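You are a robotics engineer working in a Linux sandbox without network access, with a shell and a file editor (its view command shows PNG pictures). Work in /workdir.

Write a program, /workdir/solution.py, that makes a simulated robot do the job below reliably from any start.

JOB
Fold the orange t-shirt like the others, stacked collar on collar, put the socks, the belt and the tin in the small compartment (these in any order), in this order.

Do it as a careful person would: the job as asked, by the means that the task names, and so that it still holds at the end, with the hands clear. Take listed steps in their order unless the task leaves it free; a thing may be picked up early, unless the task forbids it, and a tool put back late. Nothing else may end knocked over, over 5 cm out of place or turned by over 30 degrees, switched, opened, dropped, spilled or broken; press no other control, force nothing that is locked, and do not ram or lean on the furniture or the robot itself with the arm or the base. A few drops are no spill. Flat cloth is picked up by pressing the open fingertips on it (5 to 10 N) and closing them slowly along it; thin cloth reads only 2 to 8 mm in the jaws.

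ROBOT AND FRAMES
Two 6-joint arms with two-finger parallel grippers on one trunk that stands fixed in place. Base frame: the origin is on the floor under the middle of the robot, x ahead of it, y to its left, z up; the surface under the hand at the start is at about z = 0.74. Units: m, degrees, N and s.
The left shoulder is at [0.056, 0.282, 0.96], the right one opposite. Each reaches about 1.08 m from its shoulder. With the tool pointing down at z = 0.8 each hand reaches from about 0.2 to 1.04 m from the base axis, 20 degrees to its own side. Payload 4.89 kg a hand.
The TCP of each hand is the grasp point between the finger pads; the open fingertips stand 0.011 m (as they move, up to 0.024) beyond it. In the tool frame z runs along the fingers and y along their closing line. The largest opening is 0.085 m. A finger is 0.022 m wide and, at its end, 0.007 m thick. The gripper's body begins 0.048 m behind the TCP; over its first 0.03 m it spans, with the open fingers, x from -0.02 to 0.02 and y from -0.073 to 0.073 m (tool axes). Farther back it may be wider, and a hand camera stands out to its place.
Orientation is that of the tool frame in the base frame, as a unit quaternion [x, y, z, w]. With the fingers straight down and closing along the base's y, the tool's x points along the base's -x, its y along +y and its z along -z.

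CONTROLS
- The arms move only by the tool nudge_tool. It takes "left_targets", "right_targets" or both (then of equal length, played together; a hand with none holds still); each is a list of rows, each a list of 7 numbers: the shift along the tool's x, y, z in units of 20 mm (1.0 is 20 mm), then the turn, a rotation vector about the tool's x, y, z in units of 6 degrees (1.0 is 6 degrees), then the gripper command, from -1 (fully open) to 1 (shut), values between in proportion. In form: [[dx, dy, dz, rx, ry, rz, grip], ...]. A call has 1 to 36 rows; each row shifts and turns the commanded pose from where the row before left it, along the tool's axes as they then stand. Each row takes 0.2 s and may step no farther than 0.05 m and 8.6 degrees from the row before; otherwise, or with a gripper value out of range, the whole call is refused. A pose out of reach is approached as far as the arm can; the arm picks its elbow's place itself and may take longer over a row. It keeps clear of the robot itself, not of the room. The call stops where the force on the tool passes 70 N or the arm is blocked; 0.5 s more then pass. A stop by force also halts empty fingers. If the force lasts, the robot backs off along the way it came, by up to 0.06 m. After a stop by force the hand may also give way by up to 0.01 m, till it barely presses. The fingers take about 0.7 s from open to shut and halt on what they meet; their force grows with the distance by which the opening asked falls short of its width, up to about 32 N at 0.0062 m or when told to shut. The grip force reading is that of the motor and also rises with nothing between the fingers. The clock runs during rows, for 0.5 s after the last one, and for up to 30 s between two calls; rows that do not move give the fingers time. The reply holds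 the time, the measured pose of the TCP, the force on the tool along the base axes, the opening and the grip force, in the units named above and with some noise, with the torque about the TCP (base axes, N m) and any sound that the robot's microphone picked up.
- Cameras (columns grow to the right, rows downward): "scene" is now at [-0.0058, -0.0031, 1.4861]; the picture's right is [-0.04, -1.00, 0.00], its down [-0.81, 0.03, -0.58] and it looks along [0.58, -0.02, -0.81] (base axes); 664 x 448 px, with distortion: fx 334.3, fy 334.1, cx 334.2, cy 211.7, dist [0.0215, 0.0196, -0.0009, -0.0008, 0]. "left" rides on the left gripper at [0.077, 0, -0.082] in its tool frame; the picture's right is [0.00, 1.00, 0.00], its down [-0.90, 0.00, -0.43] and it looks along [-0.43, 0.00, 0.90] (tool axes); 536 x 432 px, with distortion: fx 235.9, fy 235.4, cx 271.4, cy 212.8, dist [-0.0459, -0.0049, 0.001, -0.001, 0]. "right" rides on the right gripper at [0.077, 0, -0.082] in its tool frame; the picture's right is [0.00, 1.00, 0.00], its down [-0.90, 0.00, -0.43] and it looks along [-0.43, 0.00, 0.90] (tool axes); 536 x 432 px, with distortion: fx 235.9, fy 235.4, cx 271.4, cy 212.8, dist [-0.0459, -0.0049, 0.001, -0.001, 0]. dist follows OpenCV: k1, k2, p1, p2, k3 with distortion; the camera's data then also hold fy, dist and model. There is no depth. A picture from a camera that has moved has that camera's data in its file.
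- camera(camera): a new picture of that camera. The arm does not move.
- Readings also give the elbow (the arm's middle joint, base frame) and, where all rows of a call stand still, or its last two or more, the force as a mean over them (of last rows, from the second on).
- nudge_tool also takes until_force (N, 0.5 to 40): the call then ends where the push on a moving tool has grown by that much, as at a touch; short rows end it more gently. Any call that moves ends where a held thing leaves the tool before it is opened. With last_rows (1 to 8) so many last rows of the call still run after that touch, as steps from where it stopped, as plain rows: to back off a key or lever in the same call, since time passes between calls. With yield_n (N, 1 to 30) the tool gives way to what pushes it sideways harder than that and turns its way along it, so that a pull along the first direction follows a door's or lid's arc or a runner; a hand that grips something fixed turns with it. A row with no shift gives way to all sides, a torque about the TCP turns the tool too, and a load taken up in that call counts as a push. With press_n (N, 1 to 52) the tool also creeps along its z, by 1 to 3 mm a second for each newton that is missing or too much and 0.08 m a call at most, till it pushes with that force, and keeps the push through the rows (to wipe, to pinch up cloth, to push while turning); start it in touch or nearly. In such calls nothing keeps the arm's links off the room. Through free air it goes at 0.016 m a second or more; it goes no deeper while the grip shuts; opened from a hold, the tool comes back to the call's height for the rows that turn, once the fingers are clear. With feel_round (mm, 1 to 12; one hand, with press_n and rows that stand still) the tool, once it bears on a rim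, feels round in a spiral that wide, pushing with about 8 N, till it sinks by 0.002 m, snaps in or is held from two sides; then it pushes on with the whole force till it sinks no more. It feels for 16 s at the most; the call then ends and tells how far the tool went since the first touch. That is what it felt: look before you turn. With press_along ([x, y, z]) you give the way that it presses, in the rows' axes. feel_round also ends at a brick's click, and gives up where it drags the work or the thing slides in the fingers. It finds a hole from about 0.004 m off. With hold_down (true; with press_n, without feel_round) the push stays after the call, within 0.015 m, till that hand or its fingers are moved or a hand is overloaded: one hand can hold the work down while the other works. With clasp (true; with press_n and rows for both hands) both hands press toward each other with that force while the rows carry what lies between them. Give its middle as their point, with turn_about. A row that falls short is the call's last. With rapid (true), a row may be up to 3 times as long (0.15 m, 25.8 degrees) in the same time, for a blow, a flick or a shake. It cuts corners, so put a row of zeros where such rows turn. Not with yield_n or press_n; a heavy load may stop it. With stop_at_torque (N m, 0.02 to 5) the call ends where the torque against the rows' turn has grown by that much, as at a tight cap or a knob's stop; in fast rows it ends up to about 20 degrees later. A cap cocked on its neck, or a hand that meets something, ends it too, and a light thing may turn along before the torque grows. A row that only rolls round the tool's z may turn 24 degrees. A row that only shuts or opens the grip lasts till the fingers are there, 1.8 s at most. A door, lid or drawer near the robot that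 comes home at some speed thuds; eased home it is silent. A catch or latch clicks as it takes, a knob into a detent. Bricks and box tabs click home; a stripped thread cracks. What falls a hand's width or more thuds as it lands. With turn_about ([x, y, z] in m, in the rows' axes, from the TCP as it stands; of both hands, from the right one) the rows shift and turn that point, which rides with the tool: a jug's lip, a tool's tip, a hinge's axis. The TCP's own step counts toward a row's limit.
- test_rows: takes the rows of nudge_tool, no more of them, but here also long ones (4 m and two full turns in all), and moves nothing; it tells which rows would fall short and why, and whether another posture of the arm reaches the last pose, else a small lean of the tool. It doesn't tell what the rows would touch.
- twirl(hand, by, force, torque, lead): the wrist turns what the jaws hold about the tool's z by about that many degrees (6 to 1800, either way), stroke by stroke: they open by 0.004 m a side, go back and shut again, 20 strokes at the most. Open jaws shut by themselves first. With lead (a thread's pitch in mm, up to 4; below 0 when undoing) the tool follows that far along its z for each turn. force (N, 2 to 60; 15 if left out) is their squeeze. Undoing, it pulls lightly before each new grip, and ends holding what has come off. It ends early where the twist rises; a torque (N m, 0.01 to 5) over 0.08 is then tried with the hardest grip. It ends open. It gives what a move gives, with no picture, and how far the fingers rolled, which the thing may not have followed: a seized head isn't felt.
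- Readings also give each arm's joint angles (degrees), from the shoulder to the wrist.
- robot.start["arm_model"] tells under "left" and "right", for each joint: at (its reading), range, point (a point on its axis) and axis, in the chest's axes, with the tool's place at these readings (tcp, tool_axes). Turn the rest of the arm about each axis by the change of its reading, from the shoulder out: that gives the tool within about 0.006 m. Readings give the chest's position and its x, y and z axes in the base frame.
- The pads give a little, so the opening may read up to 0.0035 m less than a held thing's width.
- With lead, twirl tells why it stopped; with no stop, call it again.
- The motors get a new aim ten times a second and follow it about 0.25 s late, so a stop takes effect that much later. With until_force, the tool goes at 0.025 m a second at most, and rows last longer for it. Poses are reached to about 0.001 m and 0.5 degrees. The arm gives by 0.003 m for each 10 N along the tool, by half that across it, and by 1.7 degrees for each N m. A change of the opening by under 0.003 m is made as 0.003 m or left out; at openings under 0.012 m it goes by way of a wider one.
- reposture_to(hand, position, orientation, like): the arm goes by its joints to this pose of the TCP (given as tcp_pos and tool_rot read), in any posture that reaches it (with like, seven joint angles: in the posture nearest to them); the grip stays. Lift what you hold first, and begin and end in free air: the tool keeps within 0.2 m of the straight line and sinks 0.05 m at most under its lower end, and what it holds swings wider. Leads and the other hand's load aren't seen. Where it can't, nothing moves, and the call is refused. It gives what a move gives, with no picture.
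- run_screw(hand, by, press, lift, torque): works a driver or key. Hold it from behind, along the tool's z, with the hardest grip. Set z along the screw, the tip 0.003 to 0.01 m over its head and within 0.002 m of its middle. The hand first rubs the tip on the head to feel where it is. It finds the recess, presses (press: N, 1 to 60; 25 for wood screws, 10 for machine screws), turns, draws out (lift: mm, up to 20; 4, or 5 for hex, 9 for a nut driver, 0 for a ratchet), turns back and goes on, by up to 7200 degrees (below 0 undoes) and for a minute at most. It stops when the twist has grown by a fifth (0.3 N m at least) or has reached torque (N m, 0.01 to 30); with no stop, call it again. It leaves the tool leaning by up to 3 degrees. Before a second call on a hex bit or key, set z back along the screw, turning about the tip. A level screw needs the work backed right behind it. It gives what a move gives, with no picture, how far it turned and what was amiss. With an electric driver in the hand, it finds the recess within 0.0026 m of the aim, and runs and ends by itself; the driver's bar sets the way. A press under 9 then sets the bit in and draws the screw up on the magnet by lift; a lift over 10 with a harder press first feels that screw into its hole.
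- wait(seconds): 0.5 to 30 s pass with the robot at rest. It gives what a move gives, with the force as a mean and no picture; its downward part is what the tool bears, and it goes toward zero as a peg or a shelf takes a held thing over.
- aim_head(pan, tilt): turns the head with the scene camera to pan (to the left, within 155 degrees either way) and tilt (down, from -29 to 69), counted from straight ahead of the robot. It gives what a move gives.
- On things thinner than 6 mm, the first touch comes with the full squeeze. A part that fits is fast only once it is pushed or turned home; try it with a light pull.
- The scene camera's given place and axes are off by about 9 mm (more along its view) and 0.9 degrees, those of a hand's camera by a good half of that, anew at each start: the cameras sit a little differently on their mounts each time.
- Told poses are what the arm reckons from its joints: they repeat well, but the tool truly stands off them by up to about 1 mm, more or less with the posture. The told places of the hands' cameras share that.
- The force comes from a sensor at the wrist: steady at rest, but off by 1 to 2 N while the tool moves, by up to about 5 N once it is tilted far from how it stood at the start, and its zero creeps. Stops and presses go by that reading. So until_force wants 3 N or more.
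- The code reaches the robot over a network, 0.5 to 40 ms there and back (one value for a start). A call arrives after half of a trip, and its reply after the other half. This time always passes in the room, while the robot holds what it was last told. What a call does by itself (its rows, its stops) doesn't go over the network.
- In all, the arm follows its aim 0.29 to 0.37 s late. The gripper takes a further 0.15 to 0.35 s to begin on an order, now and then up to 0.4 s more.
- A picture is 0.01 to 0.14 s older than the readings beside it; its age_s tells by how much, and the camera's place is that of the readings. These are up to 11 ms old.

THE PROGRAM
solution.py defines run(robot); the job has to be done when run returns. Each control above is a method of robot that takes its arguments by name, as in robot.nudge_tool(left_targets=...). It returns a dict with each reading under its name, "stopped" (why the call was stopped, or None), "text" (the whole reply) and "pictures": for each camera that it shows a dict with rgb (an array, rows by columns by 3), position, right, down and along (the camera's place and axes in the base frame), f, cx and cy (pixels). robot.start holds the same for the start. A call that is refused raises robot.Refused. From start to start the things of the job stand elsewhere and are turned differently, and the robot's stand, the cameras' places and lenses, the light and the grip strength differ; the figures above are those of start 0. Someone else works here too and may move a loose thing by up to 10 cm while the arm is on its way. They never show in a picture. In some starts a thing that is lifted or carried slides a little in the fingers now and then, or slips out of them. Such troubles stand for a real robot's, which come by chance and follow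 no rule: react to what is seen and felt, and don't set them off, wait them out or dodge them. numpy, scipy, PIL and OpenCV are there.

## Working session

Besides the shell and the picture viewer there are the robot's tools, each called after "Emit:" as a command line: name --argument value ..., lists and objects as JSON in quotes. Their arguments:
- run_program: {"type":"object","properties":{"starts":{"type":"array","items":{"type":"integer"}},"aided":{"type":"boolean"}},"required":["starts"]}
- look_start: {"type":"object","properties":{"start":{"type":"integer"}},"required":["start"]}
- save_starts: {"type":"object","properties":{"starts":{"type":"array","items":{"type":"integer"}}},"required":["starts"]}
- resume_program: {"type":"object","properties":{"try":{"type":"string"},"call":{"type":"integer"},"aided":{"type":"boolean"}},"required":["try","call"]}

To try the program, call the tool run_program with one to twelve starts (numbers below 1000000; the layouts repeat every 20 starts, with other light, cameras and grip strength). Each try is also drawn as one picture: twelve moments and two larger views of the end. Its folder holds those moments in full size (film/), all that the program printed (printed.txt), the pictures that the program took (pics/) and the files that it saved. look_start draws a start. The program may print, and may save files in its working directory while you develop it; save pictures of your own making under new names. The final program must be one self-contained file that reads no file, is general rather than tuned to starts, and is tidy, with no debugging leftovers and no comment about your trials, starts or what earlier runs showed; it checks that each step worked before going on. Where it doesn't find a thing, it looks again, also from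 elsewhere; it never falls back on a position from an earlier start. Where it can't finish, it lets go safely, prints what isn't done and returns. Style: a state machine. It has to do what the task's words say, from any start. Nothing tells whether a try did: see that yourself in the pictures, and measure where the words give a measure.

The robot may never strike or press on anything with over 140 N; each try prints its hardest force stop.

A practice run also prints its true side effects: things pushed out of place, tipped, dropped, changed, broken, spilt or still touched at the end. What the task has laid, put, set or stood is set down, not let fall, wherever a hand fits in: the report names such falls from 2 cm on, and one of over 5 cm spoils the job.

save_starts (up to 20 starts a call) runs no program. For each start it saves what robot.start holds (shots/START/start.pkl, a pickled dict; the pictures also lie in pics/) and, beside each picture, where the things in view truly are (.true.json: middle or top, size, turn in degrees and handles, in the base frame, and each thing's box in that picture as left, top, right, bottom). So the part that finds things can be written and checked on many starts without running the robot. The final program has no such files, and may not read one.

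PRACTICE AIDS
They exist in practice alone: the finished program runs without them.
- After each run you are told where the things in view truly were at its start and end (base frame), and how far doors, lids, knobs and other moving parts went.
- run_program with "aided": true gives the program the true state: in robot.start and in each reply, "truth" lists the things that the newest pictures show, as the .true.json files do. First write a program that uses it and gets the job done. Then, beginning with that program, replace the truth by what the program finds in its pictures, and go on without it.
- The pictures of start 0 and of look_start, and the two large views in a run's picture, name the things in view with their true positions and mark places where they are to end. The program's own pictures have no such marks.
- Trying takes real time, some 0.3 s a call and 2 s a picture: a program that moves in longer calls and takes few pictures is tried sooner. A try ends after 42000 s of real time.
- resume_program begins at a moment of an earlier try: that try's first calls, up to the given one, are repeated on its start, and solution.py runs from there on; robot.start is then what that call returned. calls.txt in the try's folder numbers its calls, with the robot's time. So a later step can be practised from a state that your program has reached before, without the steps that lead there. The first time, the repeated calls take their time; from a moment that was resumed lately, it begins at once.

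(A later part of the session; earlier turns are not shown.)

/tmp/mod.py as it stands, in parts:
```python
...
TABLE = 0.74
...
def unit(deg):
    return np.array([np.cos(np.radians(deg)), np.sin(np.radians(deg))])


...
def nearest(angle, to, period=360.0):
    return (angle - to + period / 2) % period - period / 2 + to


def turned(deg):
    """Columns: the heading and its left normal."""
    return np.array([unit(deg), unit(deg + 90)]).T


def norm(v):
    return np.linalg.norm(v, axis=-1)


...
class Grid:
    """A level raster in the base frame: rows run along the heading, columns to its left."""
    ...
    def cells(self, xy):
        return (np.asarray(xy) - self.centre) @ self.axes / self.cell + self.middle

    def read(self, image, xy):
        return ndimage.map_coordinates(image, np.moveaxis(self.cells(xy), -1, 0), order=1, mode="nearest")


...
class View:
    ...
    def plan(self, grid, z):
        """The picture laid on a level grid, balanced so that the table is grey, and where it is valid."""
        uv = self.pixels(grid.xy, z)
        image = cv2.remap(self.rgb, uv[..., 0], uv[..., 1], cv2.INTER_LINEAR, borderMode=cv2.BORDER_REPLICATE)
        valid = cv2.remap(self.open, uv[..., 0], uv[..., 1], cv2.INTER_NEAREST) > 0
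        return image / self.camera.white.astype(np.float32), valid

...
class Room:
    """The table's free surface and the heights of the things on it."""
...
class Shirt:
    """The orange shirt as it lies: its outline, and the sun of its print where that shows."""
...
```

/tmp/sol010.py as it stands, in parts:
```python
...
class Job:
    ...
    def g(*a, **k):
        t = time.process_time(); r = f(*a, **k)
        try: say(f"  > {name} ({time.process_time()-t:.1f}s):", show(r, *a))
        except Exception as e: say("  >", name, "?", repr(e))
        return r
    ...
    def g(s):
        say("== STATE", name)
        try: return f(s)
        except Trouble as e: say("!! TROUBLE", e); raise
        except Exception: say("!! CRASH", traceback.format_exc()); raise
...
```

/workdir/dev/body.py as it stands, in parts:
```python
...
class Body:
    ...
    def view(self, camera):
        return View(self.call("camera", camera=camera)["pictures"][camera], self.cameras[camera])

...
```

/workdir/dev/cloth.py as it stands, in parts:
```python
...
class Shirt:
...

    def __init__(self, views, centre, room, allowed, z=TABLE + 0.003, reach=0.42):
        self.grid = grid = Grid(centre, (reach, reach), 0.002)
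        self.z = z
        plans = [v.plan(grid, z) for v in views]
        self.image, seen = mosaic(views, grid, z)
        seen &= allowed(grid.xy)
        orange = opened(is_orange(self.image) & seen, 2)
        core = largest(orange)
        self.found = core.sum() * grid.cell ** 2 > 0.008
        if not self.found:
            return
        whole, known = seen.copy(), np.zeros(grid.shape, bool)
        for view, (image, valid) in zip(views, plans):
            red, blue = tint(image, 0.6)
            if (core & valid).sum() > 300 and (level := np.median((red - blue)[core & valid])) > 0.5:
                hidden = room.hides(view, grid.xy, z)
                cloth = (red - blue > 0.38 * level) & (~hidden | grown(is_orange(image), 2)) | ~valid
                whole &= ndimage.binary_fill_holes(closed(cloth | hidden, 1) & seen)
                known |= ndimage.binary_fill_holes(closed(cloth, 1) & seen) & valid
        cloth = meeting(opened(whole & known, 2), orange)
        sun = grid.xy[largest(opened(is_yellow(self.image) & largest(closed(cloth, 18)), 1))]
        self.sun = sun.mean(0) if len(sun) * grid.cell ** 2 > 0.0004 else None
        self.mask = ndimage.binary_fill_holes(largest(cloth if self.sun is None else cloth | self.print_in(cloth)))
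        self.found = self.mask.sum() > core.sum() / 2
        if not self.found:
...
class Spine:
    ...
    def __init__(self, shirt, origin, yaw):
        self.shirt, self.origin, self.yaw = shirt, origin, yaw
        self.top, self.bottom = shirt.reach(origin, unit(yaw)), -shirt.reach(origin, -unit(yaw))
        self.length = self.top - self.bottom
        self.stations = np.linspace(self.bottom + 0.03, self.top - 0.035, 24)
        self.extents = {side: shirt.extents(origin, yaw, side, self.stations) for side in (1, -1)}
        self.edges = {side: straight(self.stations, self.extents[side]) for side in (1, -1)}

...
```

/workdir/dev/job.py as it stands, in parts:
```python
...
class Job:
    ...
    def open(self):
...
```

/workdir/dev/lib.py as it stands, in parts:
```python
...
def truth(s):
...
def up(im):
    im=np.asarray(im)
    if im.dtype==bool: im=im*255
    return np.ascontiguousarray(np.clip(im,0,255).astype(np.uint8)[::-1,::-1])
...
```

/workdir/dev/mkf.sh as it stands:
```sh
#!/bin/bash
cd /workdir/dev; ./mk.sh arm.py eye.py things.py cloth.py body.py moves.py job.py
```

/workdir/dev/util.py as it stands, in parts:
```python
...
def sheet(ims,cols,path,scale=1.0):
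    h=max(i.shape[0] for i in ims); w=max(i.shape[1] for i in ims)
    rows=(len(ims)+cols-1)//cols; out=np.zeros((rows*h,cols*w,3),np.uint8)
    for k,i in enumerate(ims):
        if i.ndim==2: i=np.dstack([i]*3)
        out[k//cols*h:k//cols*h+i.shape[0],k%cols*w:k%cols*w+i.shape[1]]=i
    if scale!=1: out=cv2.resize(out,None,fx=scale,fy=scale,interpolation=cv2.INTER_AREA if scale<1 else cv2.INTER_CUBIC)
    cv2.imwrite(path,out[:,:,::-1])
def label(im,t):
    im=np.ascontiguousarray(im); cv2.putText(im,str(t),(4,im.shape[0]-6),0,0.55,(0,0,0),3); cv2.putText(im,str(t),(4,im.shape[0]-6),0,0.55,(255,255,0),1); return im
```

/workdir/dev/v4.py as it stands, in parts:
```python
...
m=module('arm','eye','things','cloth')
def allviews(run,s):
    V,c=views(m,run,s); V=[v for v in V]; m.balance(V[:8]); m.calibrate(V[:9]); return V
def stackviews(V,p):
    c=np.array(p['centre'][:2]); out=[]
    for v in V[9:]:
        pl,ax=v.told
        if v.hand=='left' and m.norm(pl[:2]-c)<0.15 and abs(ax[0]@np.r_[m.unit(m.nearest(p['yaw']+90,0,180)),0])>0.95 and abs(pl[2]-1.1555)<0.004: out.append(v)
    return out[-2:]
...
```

Emit:
run_program --starts '[148,149,150,151,152,153,154,155,156,157,158,159]'

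```text
start 148: the program ran to its end; ended at 207 s after 116 calls; force stops 0; side effects: none; picture: runs/017_start148/film.png
truly, at the start (base frame, m): orange t-shirt middle [0.484, -0.057, 0.774], its own corners (two of the hem, then the upper outer ends) [[0.404, -0.064, 0.742], [0.476, -0.053, 0.741], [0.533, -0.154, 0.741], [0.429, 0.019, 0.741]], the middle of its top edge [0.571, -0.08, 0.748], 19% lying open; socks middle [0.751, 0.28, 0.759], turned -91.0 degrees; small compartment top [0.593, 0.31, 0.744], turned -95.0 degrees; belt middle [0.75, 0.206, 0.756], turned -91.0 degrees; tin middle [0.748, 0.132, 0.754], turned -91.0 degrees; folded t-shirt middle [0.42, 0.323, 0.775], turned -94.0 degrees; gift box middle [0.458, 0.321, 0.758], turned -95.0 degrees; folded t-shirt middle [0.421, 0.32, 0.754], turned -95.0 degrees; pressing basket middle [0.708, -0.455, 0.79], turned -5.0 degrees; extras tray middle [0.75, 0.206, 0.744], turned -91.0 degrees
truly, at the end (base frame, m): orange t-shirt middle [0.401, 0.321, 0.802], its own corners (two of the hem, then the upper outer ends) [[0.483, 0.32, 0.792], [0.459, 0.29, 0.799], [0.456, 0.353, 0.801], [0.435, 0.287, 0.812]], the middle of its top edge [0.515, 0.312, 0.787], 27% lying open; socks middle [0.594, 0.309, 0.759], turned -4.0 degrees; small compartment top [0.593, 0.31, 0.744], turned -95.0 degrees; belt middle [0.599, 0.381, 0.756], turned -58.0 degrees; tin middle [0.589, 0.236, 0.754], turned -91.0 degrees; folded t-shirt middle [0.42, 0.323, 0.775], turned -94.0 degrees; folded t-shirt middle [0.421, 0.32, 0.754], turned -95.0 degrees; gift box middle [0.458, 0.321, 0.758], turned -95.0 degrees; pressing basket middle [0.708, -0.455, 0.79], turned -5.0 degrees
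Done.

start 149: the program ran to its end; ended at 211 s after 116 calls; force stops 0; side effects: none; picture: runs/017_start149/film.png
truly, at the start (base frame, m): orange t-shirt middle [0.426, -0.024, 0.774], its own corners (two of the hem, then the upper outer ends) [[0.506, -0.016, 0.742], [0.434, -0.028, 0.741], [0.377, 0.073, 0.741], [0.481, -0.1, 0.741]], the middle of its top edge [0.339, 0.0, 0.748], 20% lying open; socks middle [0.673, 0.376, 0.759], turned -91.0 degrees; small compartment top [0.547, 0.284, 0.744], turned -87.0 degrees; belt middle [0.672, 0.302, 0.756], turned -91.0 degrees; tin middle [0.671, 0.228, 0.754], turned -91.0 degrees; folded t-shirt middle [0.374, 0.275, 0.775], turned -87.0 degrees; gift box middle [0.412, 0.278, 0.758], turned -87.0 degrees; folded t-shirt middle [0.378, 0.278, 0.754], turned -88.0 degrees; extras tray middle [0.672, 0.302, 0.744], turned -91.0 degrees; pressing basket middle [0.675, -0.31, 0.79], turned -26.0 degrees
truly, at the end (base frame, m): orange t-shirt middle [0.359, 0.278, 0.801], its own corners (two of the hem, then the upper outer ends) [[0.432, 0.311, 0.795], [0.406, 0.221, 0.806], [0.42, 0.319, 0.808], [0.402, 0.325, 0.808]], the middle of its top edge [0.475, 0.278, 0.787], 27% lying open; socks middle [0.547, 0.285, 0.759], turned -176.0 degrees; small compartment top [0.547, 0.284, 0.744], turned -87.0 degrees; belt middle [0.549, 0.214, 0.756], turned -125.0 degrees; tin middle [0.544, 0.358, 0.754], turned -92.0 degrees; folded t-shirt middle [0.374, 0.275, 0.775], turned -87.0 degrees; gift box middle [0.412, 0.278, 0.758], turned -87.0 degrees; folded t-shirt middle [0.378, 0.278, 0.754], turned -88.0 degrees; pressing basket middle [0.675, -0.31, 0.79], turned -26.0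 degrees; extras tray middle [0.672, 0.302, 0.744], turned -91.0 degrees
Done.

start 150: the program ran to its end; ended at 224 s after 116 calls; force stops 0; side effects: none; picture: runs/017_start150/film.png
truly, at the start (base frame, m): orange t-shirt middle [0.434, 0.093, 0.774], its own corners (two of the hem, then the upper outer ends) [[0.354, 0.086, 0.742], [0.426, 0.097, 0.741], [0.483, -0.004, 0.741], [0.379, 0.169, 0.741]], the middle of its top edge [0.522, 0.07, 0.748], 19% lying open; socks middle [0.737, 0.274, 0.759], turned -180.0 degrees; small compartment top [0.55, 0.526, 0.744], turned -82.0 degrees; belt middle [0.663, 0.273, 0.756], turned -180.0 degrees; tin middle [0.589, 0.273, 0.754], turned -180.0 degrees; pressing basket middle [0.575, -0.264, 0.79], turned 17.0 degrees; extras tray middle [0.663, 0.273, 0.744], turned -180.0 degrees; folded t-shirt middle [0.378, 0.5, 0.775], turned -81.0 degrees; gift box middle [0.416, 0.506, 0.758], turned -82.0 degrees
truly, at the end (base frame, m): orange t-shirt middle [0.368, 0.499, 0.801], its own corners (two of the hem, then the upper outer ends) [[0.438, 0.556, 0.793], [0.448, 0.466, 0.79], [0.424, 0.521, 0.815], [0.401, 0.547, 0.821]], the middle of its top edge [0.482, 0.528, 0.787], 29% lying open; socks middle [0.55, 0.526, 0.759], turned -172.0 degrees; small compartment top [0.55, 0.526, 0.744], turned -82.0 degrees; belt middle [0.542, 0.597, 0.756], turned 180.0 degrees; tin middle [0.562, 0.454, 0.754], turned 175.0 degrees; pressing basket middle [0.575, -0.264, 0.79], turned 17.0 degrees; folded t-shirt middle [0.378, 0.5, 0.775], turned -81.0 degrees; folded t-shirt middle [0.382, 0.507, 0.754], turned -82.0 degrees; gift box middle [0.416, 0.506, 0.758], turned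 -82.0 degrees; extras tray middle [0.663, 0.273, 0.744], turned -180.0 degrees
Not done: the shirt does not lie neatly folded on the pile.

start 151: the program ran to its end; ended at 214 s after 116 calls; force stops 0; side effects: none; picture: runs/017_start151/film.png
truly, at the start (base frame, m): orange t-shirt middle [0.584, -0.057, 0.774], its own corners (two of the hem, then the upper outer ends) [[0.504, -0.065, 0.742], [0.576, -0.053, 0.741], [0.633, -0.154, 0.741], [0.529, 0.019, 0.741]], the middle of its top edge [0.671, -0.08, 0.748], 19% lying open; socks middle [0.85, 0.373, 0.759], turned -104.0 degrees; small compartment top [0.706, 0.284, 0.744], turned -92.0 degrees; belt middle [0.834, 0.301, 0.756], turned -104.0 degrees; tin middle [0.816, 0.229, 0.754], turned -104.0 degrees; folded t-shirt middle [0.532, 0.288, 0.775], turned -91.0 degrees; folded t-shirt middle [0.534, 0.288, 0.754], turned -92.0 degrees; gift box middle [0.57, 0.288, 0.758], turned -92.0 degrees; pressing basket middle [0.801, -0.391, 0.79], turned -12.0 degrees; extras tray middle [0.833, 0.301, 0.744], turned -104.0 degrees
truly, at the end (base frame, m): orange t-shirt middle [0.521, 0.285, 0.801], its own corners (two of the hem, then the upper outer ends) [[0.592, 0.291, 0.79], [0.584, 0.253, 0.799], [0.58, 0.326, 0.803], [0.567, 0.267, 0.8]], the middle of its top edge [0.636, 0.282, 0.787], 28% lying open; socks middle [0.706, 0.285, 0.759], turned 178.0 degrees; small compartment top [0.706, 0.284, 0.744], turned -92.0 degrees; belt middle [0.704, 0.213, 0.756], turned -126.0 degrees; tin middle [0.708, 0.359, 0.754], turned -110.0 degrees; folded t-shirt middle [0.532, 0.288, 0.775], turned -91.0 degrees; folded t-shirt middle [0.534, 0.288, 0.754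], turned -92.0 degrees; gift box middle [0.57, 0.288, 0.758], turned -92.0 degrees
Done.

start 152: the program ran to its end; ended at 207 s after 116 calls; force stops 0; side effects: none; picture: runs/017_start152/film.png
truly, at the start (base frame, m): orange t-shirt middle [0.426, 0.026, 0.774], its own corners (two of the hem, then the upper outer ends) [[0.506, 0.034, 0.742], [0.434, 0.022, 0.741], [0.377, 0.123, 0.741], [0.481, -0.05, 0.741]], the middle of its top edge [0.339, 0.05, 0.748], 20% lying open; socks middle [0.678, 0.413, 0.759], turned -104.0 degrees; small compartment top [0.537, 0.368, 0.744], turned -91.0 degrees; belt middle [0.661, 0.341, 0.756], turned -104.0 degrees; tin middle [0.644, 0.269, 0.754], turned -104.0 degrees; extras tray middle [0.661, 0.341, 0.744], turned -104.0 degrees; pressing basket middle [0.529, -0.315, 0.79], turned -15.0 degrees; gift box middle [0.402, 0.371, 0.758], turned -91.0 degrees; folded t-shirt middle [0.364, 0.371, 0.775], turned -91.0 degrees; folded t-shirt middle [0.366, 0.37, 0.754], turned -92.0 degrees
truly, at the end (base frame, m): orange t-shirt middle [0.353, 0.37, 0.8], its own corners (two of the hem, then the upper outer ends) [[0.427, 0.386, 0.796], [0.422, 0.339, 0.805], [0.426, 0.406, 0.809], [0.391, 0.36, 0.808]], the middle of its top edge [0.468, 0.373, 0.787], 27% lying open; socks middle [0.537, 0.369, 0.759], turned 179.0 degrees; small compartment top [0.537, 0.368, 0.744], turned -91.0 degrees; belt middle [0.536, 0.298, 0.756], turned -128.0 degrees; tin middle [0.539, 0.442, 0.754], turned -103.0 degrees; pressing basket middle [0.529, -0.315, 0.79], turned -15.0 degrees; folded t-shirt middle [0.364, 0.371, 0.775], turned -91.0 degrees; gift box middle [0.402, 0.371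, 0.758], turned -91.0 degrees; folded t-shirt middle [0.366, 0.37, 0.754], turned -92.0 degrees; extras tray middle [0.661, 0.341, 0.744], turned -104.0 degrees
Done.

start 153: the program ran to its end; ended at 212 s after 116 calls; force stops 0; side effects: none; picture: runs/017_start153/film.png
truly, at the start (base frame, m): orange t-shirt middle [0.576, 0.026, 0.774], its own corners (two of the hem, then the upper outer ends) [[0.656, 0.034, 0.742], [0.584, 0.022, 0.741], [0.527, 0.123, 0.741], [0.631, -0.05, 0.741]], the middle of its top edge [0.489, 0.05, 0.748], 20% lying open; socks middle [0.736, 0.233, 0.759], turned 0.0 degrees; small compartment top [0.708, 0.478, 0.744], turned -81.0 degrees; belt middle [0.81, 0.233, 0.756], turned 0.0 degrees; tin middle [0.884, 0.232, 0.754], turned 0.0 degrees; folded t-shirt middle [0.537, 0.449, 0.775], turned -80.0 degrees; gift box middle [0.575, 0.456, 0.758], turned -81.0 degrees; folded t-shirt middle [0.541, 0.456, 0.754], turned -82.0 degrees; extras tray middle [0.81, 0.233, 0.744], turned 0.0 degrees
truly, at the end (base frame, m): orange t-shirt middle [0.522, 0.446, 0.8], its own corners (two of the hem, then the upper outer ends) [[0.6, 0.484, 0.796], [0.605, 0.407, 0.794], [0.583, 0.493, 0.805], [0.55, 0.425, 0.8]], the middle of its top edge [0.633, 0.465, 0.787], 28% lying open; socks middle [0.709, 0.478, 0.759], turned 10.0 degrees; small compartment top [0.708, 0.478, 0.744], turned -81.0 degrees; belt middle [0.72, 0.407, 0.756], turned -1.0 degrees; tin middle [0.697, 0.55, 0.754], turned -6.0 degrees; folded t-shirt middle [0.537, 0.449, 0.775], turned -80.0 degrees; folded t-shirt middle [0.541, 0.456, 0.754], turned -82.0 degrees; gift box middle [0.575, 0.456, 0.758], turned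 -81.0 degrees
truly, parts that move: tagging gun trigger slides from 0 (shut) to 14 (open) mm: -0 at the start, -0 to -0 on the way, -0 at the end
Done.

start 154: the program ran to its end; ended at 213 s after 116 calls; force stops 0; side effects: none; picture: runs/017_start154/film.png
truly, at the start (base frame, m): orange t-shirt middle [0.476, -0.074, 0.774], its own corners (two of the hem, then the upper outer ends) [[0.556, -0.066, 0.742], [0.484, -0.078, 0.741], [0.427, 0.023, 0.741], [0.531, -0.15, 0.741]], the middle of its top edge [0.388, -0.05, 0.748], 20% lying open; socks middle [0.726, 0.346, 0.759], turned -81.0 degrees; small compartment top [0.6, 0.328, 0.744], turned -94.0 degrees; belt middle [0.738, 0.273, 0.756], turned -81.0 degrees; tin middle [0.749, 0.2, 0.754], turned -81.0 degrees; extras tray middle [0.737, 0.273, 0.744], turned -81.0 degrees; folded t-shirt middle [0.427, 0.34, 0.775], turned -94.0 degrees; gift box middle [0.465, 0.338, 0.758], turned -94.0 degrees; folded t-shirt middle [0.429, 0.337, 0.754], turned -95.0 degrees
truly, at the end (base frame, m): orange t-shirt middle [0.407, 0.343, 0.801], its own corners (two of the hem, then the upper outer ends) [[0.494, 0.367, 0.79], [0.448, 0.286, 0.808], [0.481, 0.37, 0.807], [0.461, 0.315, 0.793]], the middle of its top edge [0.522, 0.336, 0.787], 28% lying open; socks middle [0.601, 0.329, 0.759], turned -4.0 degrees; small compartment top [0.601, 0.328, 0.744], turned -94.0 degrees; belt middle [0.608, 0.402, 0.756], turned -54.0 degrees; tin middle [0.598, 0.257, 0.754], turned -74.0 degrees; folded t-shirt middle [0.427, 0.34, 0.775], turned -94.0 degrees; folded t-shirt middle [0.429, 0.337, 0.754], turned -95.0 degrees; gift box middle [0.465, 0.338, 0.758],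 turned -94.0 degrees; pressing basket middle [0.749, -0.396, 0.79], turned -18.0 degrees; extras tray middle [0.737, 0.273, 0.744], turned -81.0 degrees
Done.

start 155: the program ran to its end; ended at 208 s after 116 calls; force stops 0; side effects: none; picture: runs/017_start155/film.png
truly, at the start (base frame, m): orange t-shirt middle [0.426, 0.076, 0.774], its own corners (two of the hem, then the upper outer ends) [[0.506, 0.084, 0.742], [0.434, 0.072, 0.741], [0.377, 0.173, 0.741], [0.481, 0.0, 0.741]], the middle of its top edge [0.339, 0.1, 0.748], 20% lying open; socks middle [0.737, 0.464, 0.759], turned -114.0 degrees; small compartment top [0.548, 0.526, 0.744], turned -82.0 degrees; belt middle [0.708, 0.396, 0.756], turned -114.0 degrees; tin middle [0.677, 0.328, 0.754], turned -114.0 degrees; folded t-shirt middle [0.376, 0.502, 0.775], turned -82.0 degrees; pressing basket middle [0.723, -0.287, 0.79], turned -13.0 degrees; gift box middle [0.414, 0.508, 0.758], turned -82.0 degrees; folded t-shirt middle [0.38, 0.509, 0.754], turned -83.0 degrees; extras tray middle [0.707, 0.396, 0.744], turned -114.0 degrees
truly, at the end (base frame, m): orange t-shirt middle [0.363, 0.501, 0.8], its own corners (two of the hem, then the upper outer ends) [[0.44, 0.526, 0.79], [0.438, 0.474, 0.796], [0.411, 0.548, 0.807], [0.399, 0.483, 0.802]], the middle of its top edge [0.473, 0.518, 0.787], 28% lying open; socks middle [0.551, 0.526, 0.759], turned -173.0 degrees; small compartment top [0.548, 0.526, 0.744], turned -82.0 degrees; belt middle [0.539, 0.597, 0.756], turned -120.0 degrees; tin middle [0.559, 0.453, 0.754], turned -115.0 degrees; folded t-shirt middle [0.376, 0.502, 0.775], turned -82.0 degrees; folded t-shirt middle [0.38,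 0.509, 0.754], turned -83.0 degrees; gift box middle [0.414, 0.508, 0.758], turned -82.0 degrees; pressing basket middle [0.723, -0.287, 0.79], turned -13.0 degrees; extras tray middle [0.707, 0.396, 0.744], turned -114.0 degrees
Done.

start 156: the program ran to its end; ended at 203 s after 116 calls; force stops 0; side effects: none; picture: runs/017_start156/film.png
truly, at the start (base frame, m): orange t-shirt middle [0.434, -0.056, 0.774], its own corners (two of the hem, then the upper outer ends) [[0.354, -0.064, 0.742], [0.426, -0.053, 0.741], [0.483, -0.154, 0.741], [0.379, 0.02, 0.741]], the middle of its top edge [0.521, -0.08, 0.748], 19% lying open; socks middle [0.725, 0.052, 0.759], turned 102.0 degrees; small compartment top [0.548, 0.256, 0.744], turned -77.0 degrees; belt middle [0.709, 0.125, 0.756], turned 102.0 degrees; tin middle [0.695, 0.197, 0.754], turned 102.0 degrees; pressing basket middle [0.703, -0.426, 0.79], turned -8.0 degrees; folded t-shirt middle [0.379, 0.215, 0.775], turned -76.0 degrees; gift box middle [0.416, 0.225, 0.758], turned -77.0 degrees; extras tray middle [0.71, 0.125, 0.744], turned 102.0 degrees; folded t-shirt middle [0.382, 0.222, 0.754], turned -77.0 degrees
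truly, at the end (base frame, m): orange t-shirt middle [0.365, 0.211, 0.801], its own corners (two of the hem, then the upper outer ends) [[0.439, 0.266, 0.789], [0.454, 0.185, 0.792], [0.4, 0.264, 0.815], [0.378, 0.256, 0.815]], the middle of its top edge [0.476, 0.231, 0.787], 27% lying open; socks middle [0.546, 0.257, 0.759], turned 13.0 degrees; small compartment top [0.548, 0.256, 0.744], turned -77.0 degrees; belt middle [0.566, 0.188, 0.756], turned 72.0 degrees; tin middle [0.533, 0.329, 0.754], turned 98.0 degrees; folded t-shirt middle [0.379, 0.215, 0.775], turned -76.0 degrees; gift box middle [0.416, 0.225, 0.758], turned -77.0 degrees; folded t-shirt middle [0.382, 0.222, 0.754], turned -77.0 degrees; pressing basket middle [0.703, -0.426, 0.79], turned -8.0 degrees
Done.

start 157: the program ran to its end; ended at 206 s after 118 calls; force stops 0; side effects: none; picture: runs/017_start157/film.png
truly, at the start (base frame, m): orange t-shirt middle [0.526, -0.074, 0.774], its own corners (two of the hem, then the upper outer ends) [[0.606, -0.066, 0.742], [0.534, -0.078, 0.741], [0.477, 0.023, 0.741], [0.581, -0.15, 0.741]], the middle of its top edge [0.438, -0.05, 0.748], 20% lying open; socks middle [0.848, 0.244, 0.759], turned -125.0 degrees; small compartment top [0.644, 0.303, 0.744], turned -89.0 degrees; belt middle [0.807, 0.183, 0.756], turned -125.0 degrees; tin middle [0.764, 0.122, 0.754], turned -125.0 degrees; folded t-shirt middle [0.471, 0.297, 0.775], turned -88.0 degrees; gift box middle [0.509, 0.299, 0.758], turned -89.0 degrees; folded t-shirt middle [0.475, 0.299, 0.754], turned -89.0 degrees; extras tray middle [0.806, 0.183, 0.744], turned -125.0 degrees; pressing basket middle [0.667, -0.37, 0.79], turned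 8.0 degrees
truly, at the end (base frame, m): orange t-shirt middle [0.457, 0.293, 0.802], its own corners (two of the hem, then the upper outer ends) [[0.521, 0.3, 0.804], [0.523, 0.274, 0.801], [0.515, 0.345, 0.812], [0.481, 0.299, 0.81]], the middle of its top edge [0.565, 0.296, 0.787], 26% lying open; socks middle [0.645, 0.304, 0.759], turned -179.0 degrees; small compartment top [0.644, 0.303, 0.744], turned -89.0 degrees; belt middle [0.645, 0.234, 0.756], turned -127.0 degrees; tin middle [0.644, 0.377, 0.754], turned -131.0 degrees; folded t-shirt middle [0.471, 0.297, 0.775], turned -88.0 degrees; folded t-shirt middle [0.475, 0.299, 0.754], turned -89.0 degrees; gift box middle [0.509, 0.299, 0.758], turned -89.0 degrees; pressing basket middle [0.667, -0.37, 0.79], turned 8.0 degrees
Done.

start 158: the program ran to its end; ended at 209 s after 116 calls; force stops 0; side effects: none; picture: runs/017_start158/film.png
truly, at the start (base frame, m): orange t-shirt middle [0.484, -0.007, 0.774], its own corners (two of the hem, then the upper outer ends) [[0.404, -0.014, 0.742], [0.476, -0.003, 0.741], [0.533, -0.104, 0.741], [0.429, 0.069, 0.741]], the middle of its top edge [0.571, -0.03, 0.748], 19% lying open; socks middle [0.724, 0.315, 0.759], turned -63.0 degrees; small compartment top [0.581, 0.258, 0.744], turned -89.0 degrees; belt middle [0.757, 0.249, 0.756], turned -63.0 degrees; tin middle [0.79, 0.182, 0.754], turned -63.0 degrees; pressing basket middle [0.62, -0.355, 0.79], turned -18.0 degrees; folded t-shirt middle [0.407, 0.254, 0.775], turned -89.0 degrees; gift box middle [0.445, 0.255, 0.758], turned -89.0 degrees; folded t-shirt middle [0.411, 0.255, 0.754], turned -90.0 degrees; extras tray middle [0.757, 0.249, 0.744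], turned -63.0 degrees
truly, at the end (base frame, m): orange t-shirt middle [0.396, 0.255, 0.801], its own corners (two of the hem, then the upper outer ends) [[0.473, 0.297, 0.79], [0.471, 0.219, 0.792], [0.455, 0.266, 0.815], [0.434, 0.288, 0.813]], the middle of its top edge [0.51, 0.26, 0.787], 28% lying open; socks middle [0.582, 0.258, 0.759], turned 1.0 degrees; small compartment top [0.581, 0.258, 0.744], turned -89.0 degrees; belt middle [0.581, 0.185, 0.756], turned -45.0 degrees; tin middle [0.581, 0.331, 0.754], turned -62.0 degrees; folded t-shirt middle [0.407, 0.254, 0.775], turned -89.0 degrees; folded t-shirt middle [0.411, 0.255, 0.754], turned -90.0 degrees; gift box middle [0.445, 0.255, 0.758], turned -89.0 degrees; pressing basket middle [0.62, -0.355, 0.79], turned -18.0 degrees
Done.

start 159: the program ran to its end; ended at 209 s after 116 calls; force stops 0; side effects: none; picture: runs/017_start159/film.png
truly, at the start (base frame, m): orange t-shirt middle [0.476, -0.074, 0.774], its own corners (two of the hem, then the upper outer ends) [[0.556, -0.066, 0.742], [0.484, -0.078, 0.741], [0.427, 0.023, 0.741], [0.531, -0.15, 0.741]], the middle of its top edge [0.388, -0.05, 0.748], 20% lying open; socks middle [0.71, 0.325, 0.759], turned -92.0 degrees; small compartment top [0.601, 0.313, 0.744], turned -94.0 degrees; belt middle [0.708, 0.251, 0.756], turned -92.0 degrees; tin middle [0.705, 0.177, 0.754], turned -92.0 degrees; folded t-shirt middle [0.427, 0.323, 0.775], turned -93.0 degrees; pressing basket middle [0.603, -0.385, 0.79], turned 3.0 degrees; gift box middle [0.465, 0.321, 0.758], turned -94.0 degrees; folded t-shirt middle [0.429, 0.321, 0.754], turned -94.0 degrees; extras tray middle [0.708, 0.251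, 0.744], turned -92.0 degrees
truly, at the end (base frame, m): orange t-shirt middle [0.415, 0.326, 0.799], its own corners (two of the hem, then the upper outer ends) [[0.502, 0.366, 0.79], [0.491, 0.268, 0.794], [0.464, 0.367, 0.804], [0.448, 0.313, 0.806]], the middle of its top edge [0.526, 0.315, 0.787], 28% lying open; socks middle [0.6, 0.312, 0.759], turned -4.0 degrees; small compartment top [0.601, 0.313, 0.744], turned -94.0 degrees; belt middle [0.606, 0.384, 0.756], turned -126.0 degrees; tin middle [0.598, 0.239, 0.754], turned -104.0 degrees; folded t-shirt middle [0.427, 0.323, 0.775], turned -93.0 degrees; folded t-shirt middle [0.429, 0.321, 0.754], turned -94.0 degrees; gift box middle [0.465, 0.321, 0.758], turned -94.0 degrees; pressing basket middle [0.603, -0.385, 0.79], turned 3.0 degrees; extras tray middle [0.708, 0.251, 0.744], turned -92.0 degrees
Done.
```

```bash
cd /workdir/dev; python3 v4.py 017 148 149 150 151 152 153 154 155 156 157 158 159
```

```text
148 back,right | front,left | size [[-11, -2], [-4, -3], [7, -1]] sun [-23   1]
149 back,right | front,left | size [[-10, 5], [-2, 10], [7, 6]] sun [-22   4]
150 back,right | front,left | size [[-12, -19], [9, 15], [22, 33]] sun [-20   9]
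151 no stack views
152 back,right | front,left | size [[-4, -3], [6, 3], [10, 6]] sun [-16   2]
153 back,right | front,left | size [[-11, -6], [-6, 5], [5, 11]] sun [-25   1]
154 back,right | front,left | size [[-17, -9], [-6, 7], [11, 15]] sun [-26   2]
155 back,right | front,left | size [[-9, -1], [1, 6], [10, 8]] sun [-20   2]
156 back,right | front,left | size [[-11, -3], [-4, -1], [7, 2]] sun [-22  -1]
157 back,right | front,left | size [[-3, -3], [-1, 2], [2, 5]] sun [-21  -7]
158 back,right | front,left | size [[-6, 0], [4, 7], [10, 7]] sun [-19   3]
159 back,right | front,left | size [[-8, -4], [-3, 10], [5, 14]] sun [-22  -1]
```

View /tmp/a.png

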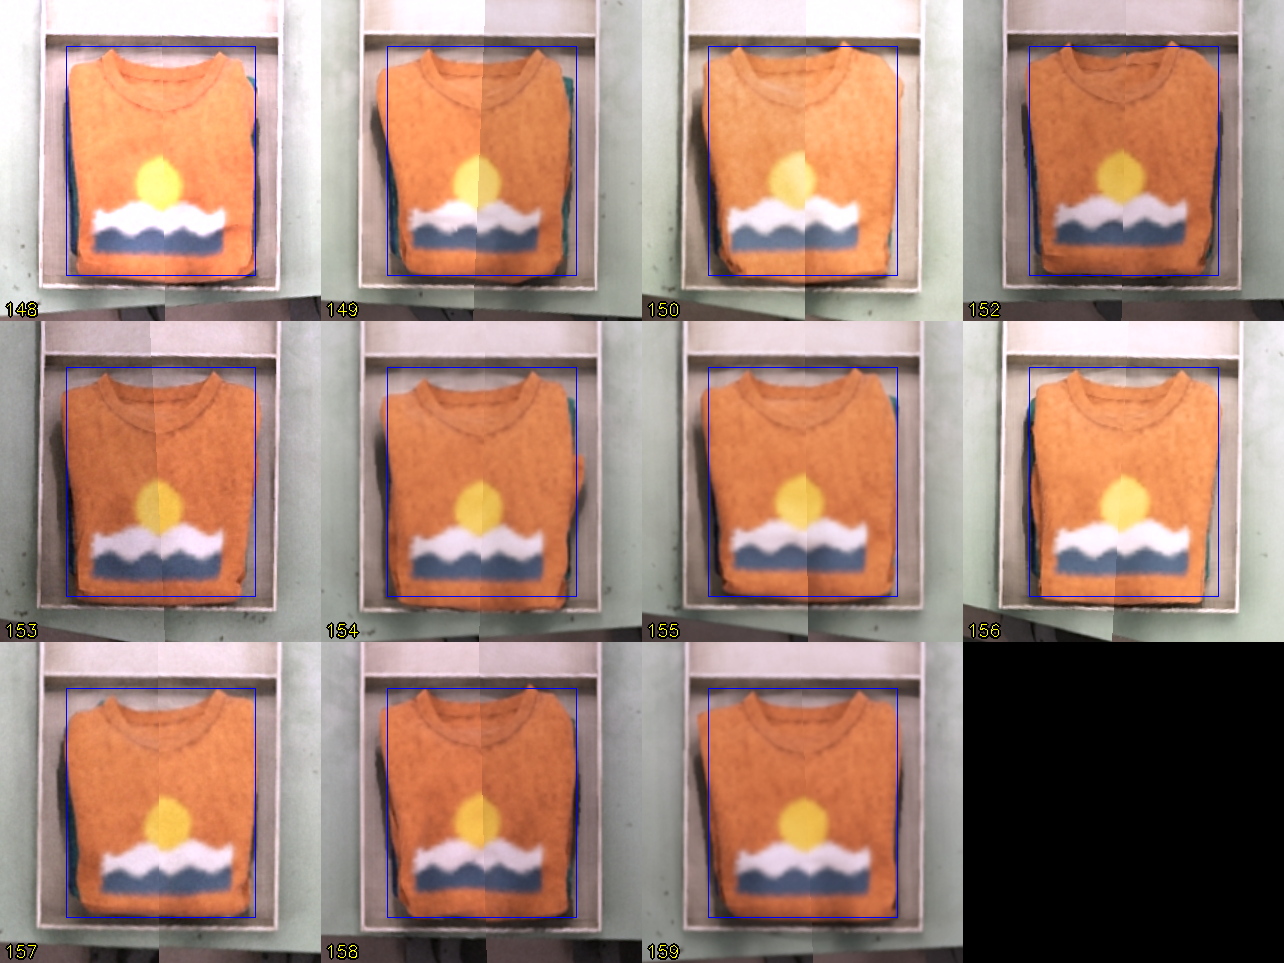

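```bash
cd /workdir/dev; cat > t34.py <<'E'
from v4 import *
run=sys.argv[1]; ims=[]
for s in sys.argv[2:]:
    V=allviews(run,s); p=truth(int(s))['folded t-shirt']; W=stackviews(V,p)
    if len(W)<2:
        k=[i for i,v in enumerate(V) if i>9 and v.hand=='left' and m.norm(v.told[0][:2]-p['centre'][:2])<0.16 and abs(v.told[1][0]@np.r_[m.unit(m.nearest(p['yaw']+90,0,180)),0])>0.9]
        print([(V[i].n,V[i].told[0]) for i in k]); W=[V[i] for i in k[-2:]]
    yaw=m.nearest(p['yaw']+90,0,180); g=m.Grid(p['centre'],(0.16,0.16),0.0008,yaw)
    room=m.Room(V[:9]); sh=m.Shirt(W,np.array(p['centre'][:2]),room,lambda xy:m.norm(xy-p['centre'][:2])<0.2,0.796,0.25)
    r=(sh.ring-p['centre'][:2])@m.turned(yaw); size=np.array([0.229,0.189])
    print(s,np.int32(np.round(1000*np.array([r.min(0)+size/2,r.max(0)-size/2,np.ptp(r,axis=0)-size]))).tolist())
    for v in W:
        im=np.uint8(np.clip(v.plan(g,0.796)[0],0,255)); a=np.int32(g.middle-size/2/g.cell); b=np.int32(g.middle+size/2/g.cell); cv2.rectangle(im,tuple(a[::-1].tolist()),tuple(b[::-1].tolist()),(0,0,255),1)
        cv2.polylines(im,[np.int32(g.cells(sh.ring)[:,::-1])],True,(255,0,255)); ims.append(label(up(im),s))
sheet(ims,4,'/tmp/a.png')
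E
python3 t34.py 017 150 151 154 159
```

```text
150 [[-12, -19], [9, 15], [22, 33]]
[(93, array([0.528, 0.407, 1.151])), (95, array([0.528, 0.171, 1.151]))]
151 [[-9, -6], [8, 1], [17, 7]]
154 [[-17, -9], [-6, 7], [11, 15]]
159 [[-8, -4], [-3, 10], [5, 14]]
```

View /tmp/a.png

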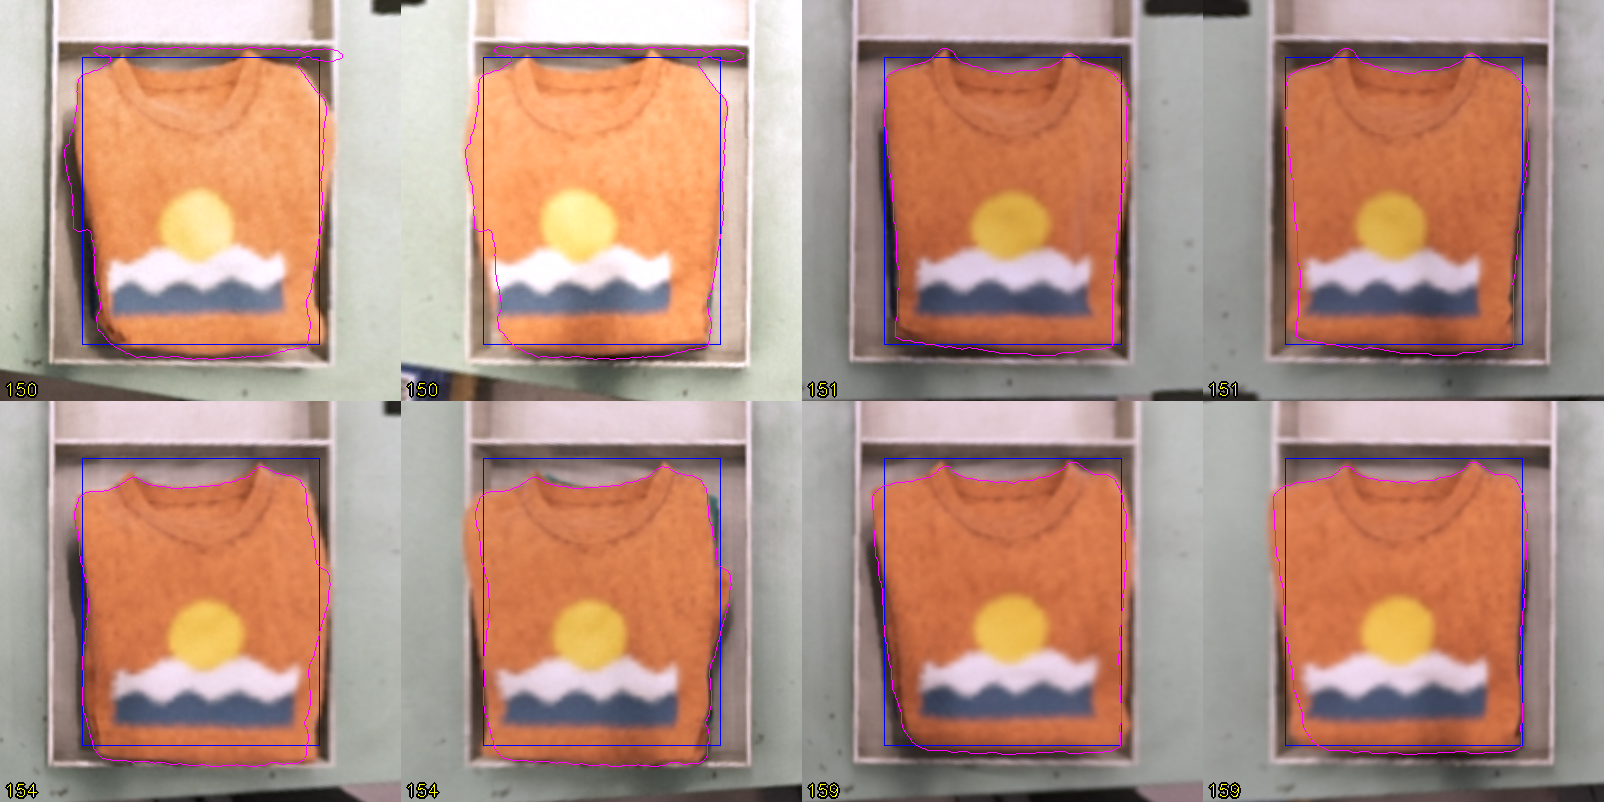

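```bash
cd /workdir/dev
python3 - <<'E'
def sub(f,a,b):
    s=open(f).read(); assert s.count(a)==1,(f,a,s.count(a)); open(f,'w').write(s.replace(a,b))
sub('cloth.py','''    def __init__(self, views, centre, room, allowed, z=TABLE + 0.003, reach=0.42):
''','''    def __init__(self, views, centre, room, allowed, z=TABLE + 0.003, reach=0.42, warmth=0.38):
        """Cloth is what has more than the share warmth of the shirt's own colour in every view."""
''')
sub('cloth.py','(red - blue > 0.38 * level)','(red - blue > warmth * level)')
sub('v4.py',"abs(pl[2]-1.1555)<0.004","abs(pl[2]-1.154)<0.005")
E
cat > t35.py <<'E'
from v4 import *
from multiprocessing import Pool
def one(a):
    run,s=a
    V=allviews(run,s); p=truth(int(s))['folded t-shirt']; W=stackviews(V,p)
    if len(W)<2: return f'{s} none'
    yaw=m.nearest(p['yaw']+90,0,180); room=m.Room(V[:9]); out=f'{s}'
    for w in (0.38,0.5,0.6,0.68):
        sh=m.Shirt(W,np.array(p['centre'][:2]),room,lambda xy:m.norm(xy-p['centre'][:2])<0.2,0.796,0.25,w)
        if not sh.found: out+=' | not found'; continue
        r=(sh.ring-p['centre'][:2])@m.turned(yaw); size=np.array([0.229,0.189])
        out+=' | '+' '.join(f'{x:3d}' for x in np.int32(np.round(1000*np.ravel([r.min(0)+size/2,r.max(0)-size/2,np.ptp(r,axis=0)-size]))))+(' ' if sh.sun is not None else '!')
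    return out
jobs=[('017',s) for s in range(148,160)]+[('015',s) for s in range(100,112)]+[('016',s) for s in (112,113,114,116,118,119,120,121,122,129)]
with Pool(4) as P:
    for l in P.imap(one,jobs): print(l)
E
nproc; time python3 t35.py
```

```text
2
148 | -11  -2  -4  -3   7  -1  | -11  -1  -6  -3   5  -2  | -10   0  -8  -4   2  -4  |  -9   0  -9  -6   0  -6 
149 | -10   5  -2  10   7   6  | -10   5  -4  10   5   5  |  -8   6  -6   9   1   2  |  -7   7  -8   9  -1   2 
150 | -12 -19   9  15  22  33  | -12  -4   7   8  18  12  | -11  -3   6   8  17  11  | -10  -3   4   7  15  10 
151 |  -9  -6   8   1  17   7  |  -7  -5   6  -1  13   4  |  -6  -3   4  -1  11   2  |  -5  -3   3  -1   8   2 
152 |  -4  -3   6   3  10   6  |  -3  -2   5   3   9   5  |  -2  -1   4   1   6   2  |  -1  -1   2   1   4   1 
153 | -11  -6  -6   5   5  11  | -11  -5  -9   4   2   9  | -10  -4 -11   4   0   8  | -10  -4 -12   3  -2   7 
154 | -17  -9  -6   7  11  15  | -16  -7  -8   5   8  12  | -16  -7 -10   5   6  12  | -15  -7 -12   4   4  11 
155 |  -9  -1   1   6  10   8  |  -8   0  -1   5   7   6  |  -8   0  -2   4   6   4  |  -7   1  -5   3   2   2 
156 | -11  -3  -4  -1   7   2  | -11  -2  -6  -1   5   1  | -10  -1  -8  -2   2   0  | -10  -1  -8  -3   2  -2 
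157 |  -3  -3  -1   2   2   5  |  -2  -1  -3   2  -1   3  |  -1  -1  -3   0  -2   1  |   0  -1  -7   0  -7   1 
158 |  -6   0   4   7  10   7  |  -6   0   4   6   9   6  |  -4   0   2   6   6   6  |  -4   2   1   4   4   3 
159 |  -8  -4  -3  10   5  14  |  -6  -4  -6  10   1  14  |  -5  -2  -8   8  -3  10  |  -4  -2 -10   8  -5  10 
100 | -14  -7 -10   6   4  13  | -13  -5 -13   5   1  10  | -13  -4 -14   4  -1   8  | -12  -4 -16   3  -4   7 
101 | -13 -10 -10  12   2  21  | -12  -9 -13  11  -1  20  | -11  -8 -15  10  -4  18  | -11  -8 -16   9  -5  17 
102 |  -7  -2   1   5   9   7  |  -7  -1  -1   4   6   5  |  -6  -1  -3   3   3   4  |  -5   0  -4   3   0   3 
103 | -15  -8  -4   5  11  13  | -13  -6  -6   4   8  10  | -13  -5  -8   3   5   9  | -12  -5 -10   3   2   8 
104 | -13   4 -13   7   0   3  | -13   4 -15   6  -2   2  | -12   6 -16   5  -4  -1  | -11   6 -17   3  -6  -2 
105 | -17  -6 -10   8   7  14  | -16  -5 -12   8   4  13  | -15  -3 -14   6   1  10  | -15  -3 -15   6   0   9 
106 |  -6  -5  -1   0   6   5  |  -3  -3  -3  -1   1   3  |  -3  -3  -5  -1  -1   3  |  -1  -3  -9  -1  -7   3 
107 |  -6   2  -1  -4   6  -6  |  -5   2  -3  -6   2  -8  |  -4   4  -4  -6   1 -10  |  -3   4  -5  -7  -2 -11 
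108 | -12  -5   0   8  12  14  | -11  -5  -2   7  10  12  | -11  -3  -2   6   9  10  | -11  -3  -4   5   7   9 
109 | -18 -15  -4  12  13  26  | -17 -13  -6  11  10  24  | -17 -13  -8  10   8  23  | -16 -12 -10  10   6  22 
110 |  -2  10  -6 -13  -5 -22  |  -1  10  -9 -13  -9 -23  |   0  10 -11 -13 -10 -24  |   0  11 -12 -14 -12 -25 
111 | -12  -8  -6   5   5  13  | -10  -6  -9   5   2  11  | -10  -4 -10   4   0   9  | -10  -4 -11   3  -1   7 
112 | -24   0 -32  -3  -8  -4  | -24   0 -32  -5  -8  -6  | -22   1 -34  -5 -12  -6  | -22   2 -34  -6 -12  -8 
113 |  15  -4   2   0 -12   4  |  26  -3   2  -1 -24   2  |  26  -2   0  -1 -26   1  |  57  -1   0  -1 -57   0 
114 |  10 -32  12  21   2  53  |  11 -32  10  20  -1  51  |  12 -30   9  19  -3  50  |  13 -30   7  18  -6  48 
116 |  11 -15  12  10   1  25  |  12 -14  10   9  -2  23  |  14 -13   9   9  -4  22  |  14 -13   8   8  -7  21 
118 |  11 -19  -4   7 -15  26  |  11 -19  -5   7 -16  26  |  13 -19  -5   6 -17  25  |  12 -17  -7   5 -19  22 
119 |  15 -24  25  21   9  45  |  17 -24  23  19   6  43  |  17 -23  23  19   6  41  |  18 -22  21  18   4  41 
120 |  12   4   9  13  -3   9  |  13   5   2  12 -11   7  |  16   6   0  11 -16   5  |  18   6  -1  10 -18   4 
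121 |   9 -10  17  14   8  25  |  10  -9  15  13   5  22  |  11  -9  13  12   2  21  |  11  -9  13  12   2  20 
122 |   8 -16  13   3   5  18  |   9 -14  12   2   4  16  |  10 -13  12   1   2  14  |  10 -12  11   0   1  12 
129 |   8 -10   6   4  -2  13  |  10 -10   4   3  -5  12  |  10  -8   4   3  -6  10  |  11  -8   1   2  -9   9 
real	1m3.757s
user	1m53.987s
sys	0m9.310s
```

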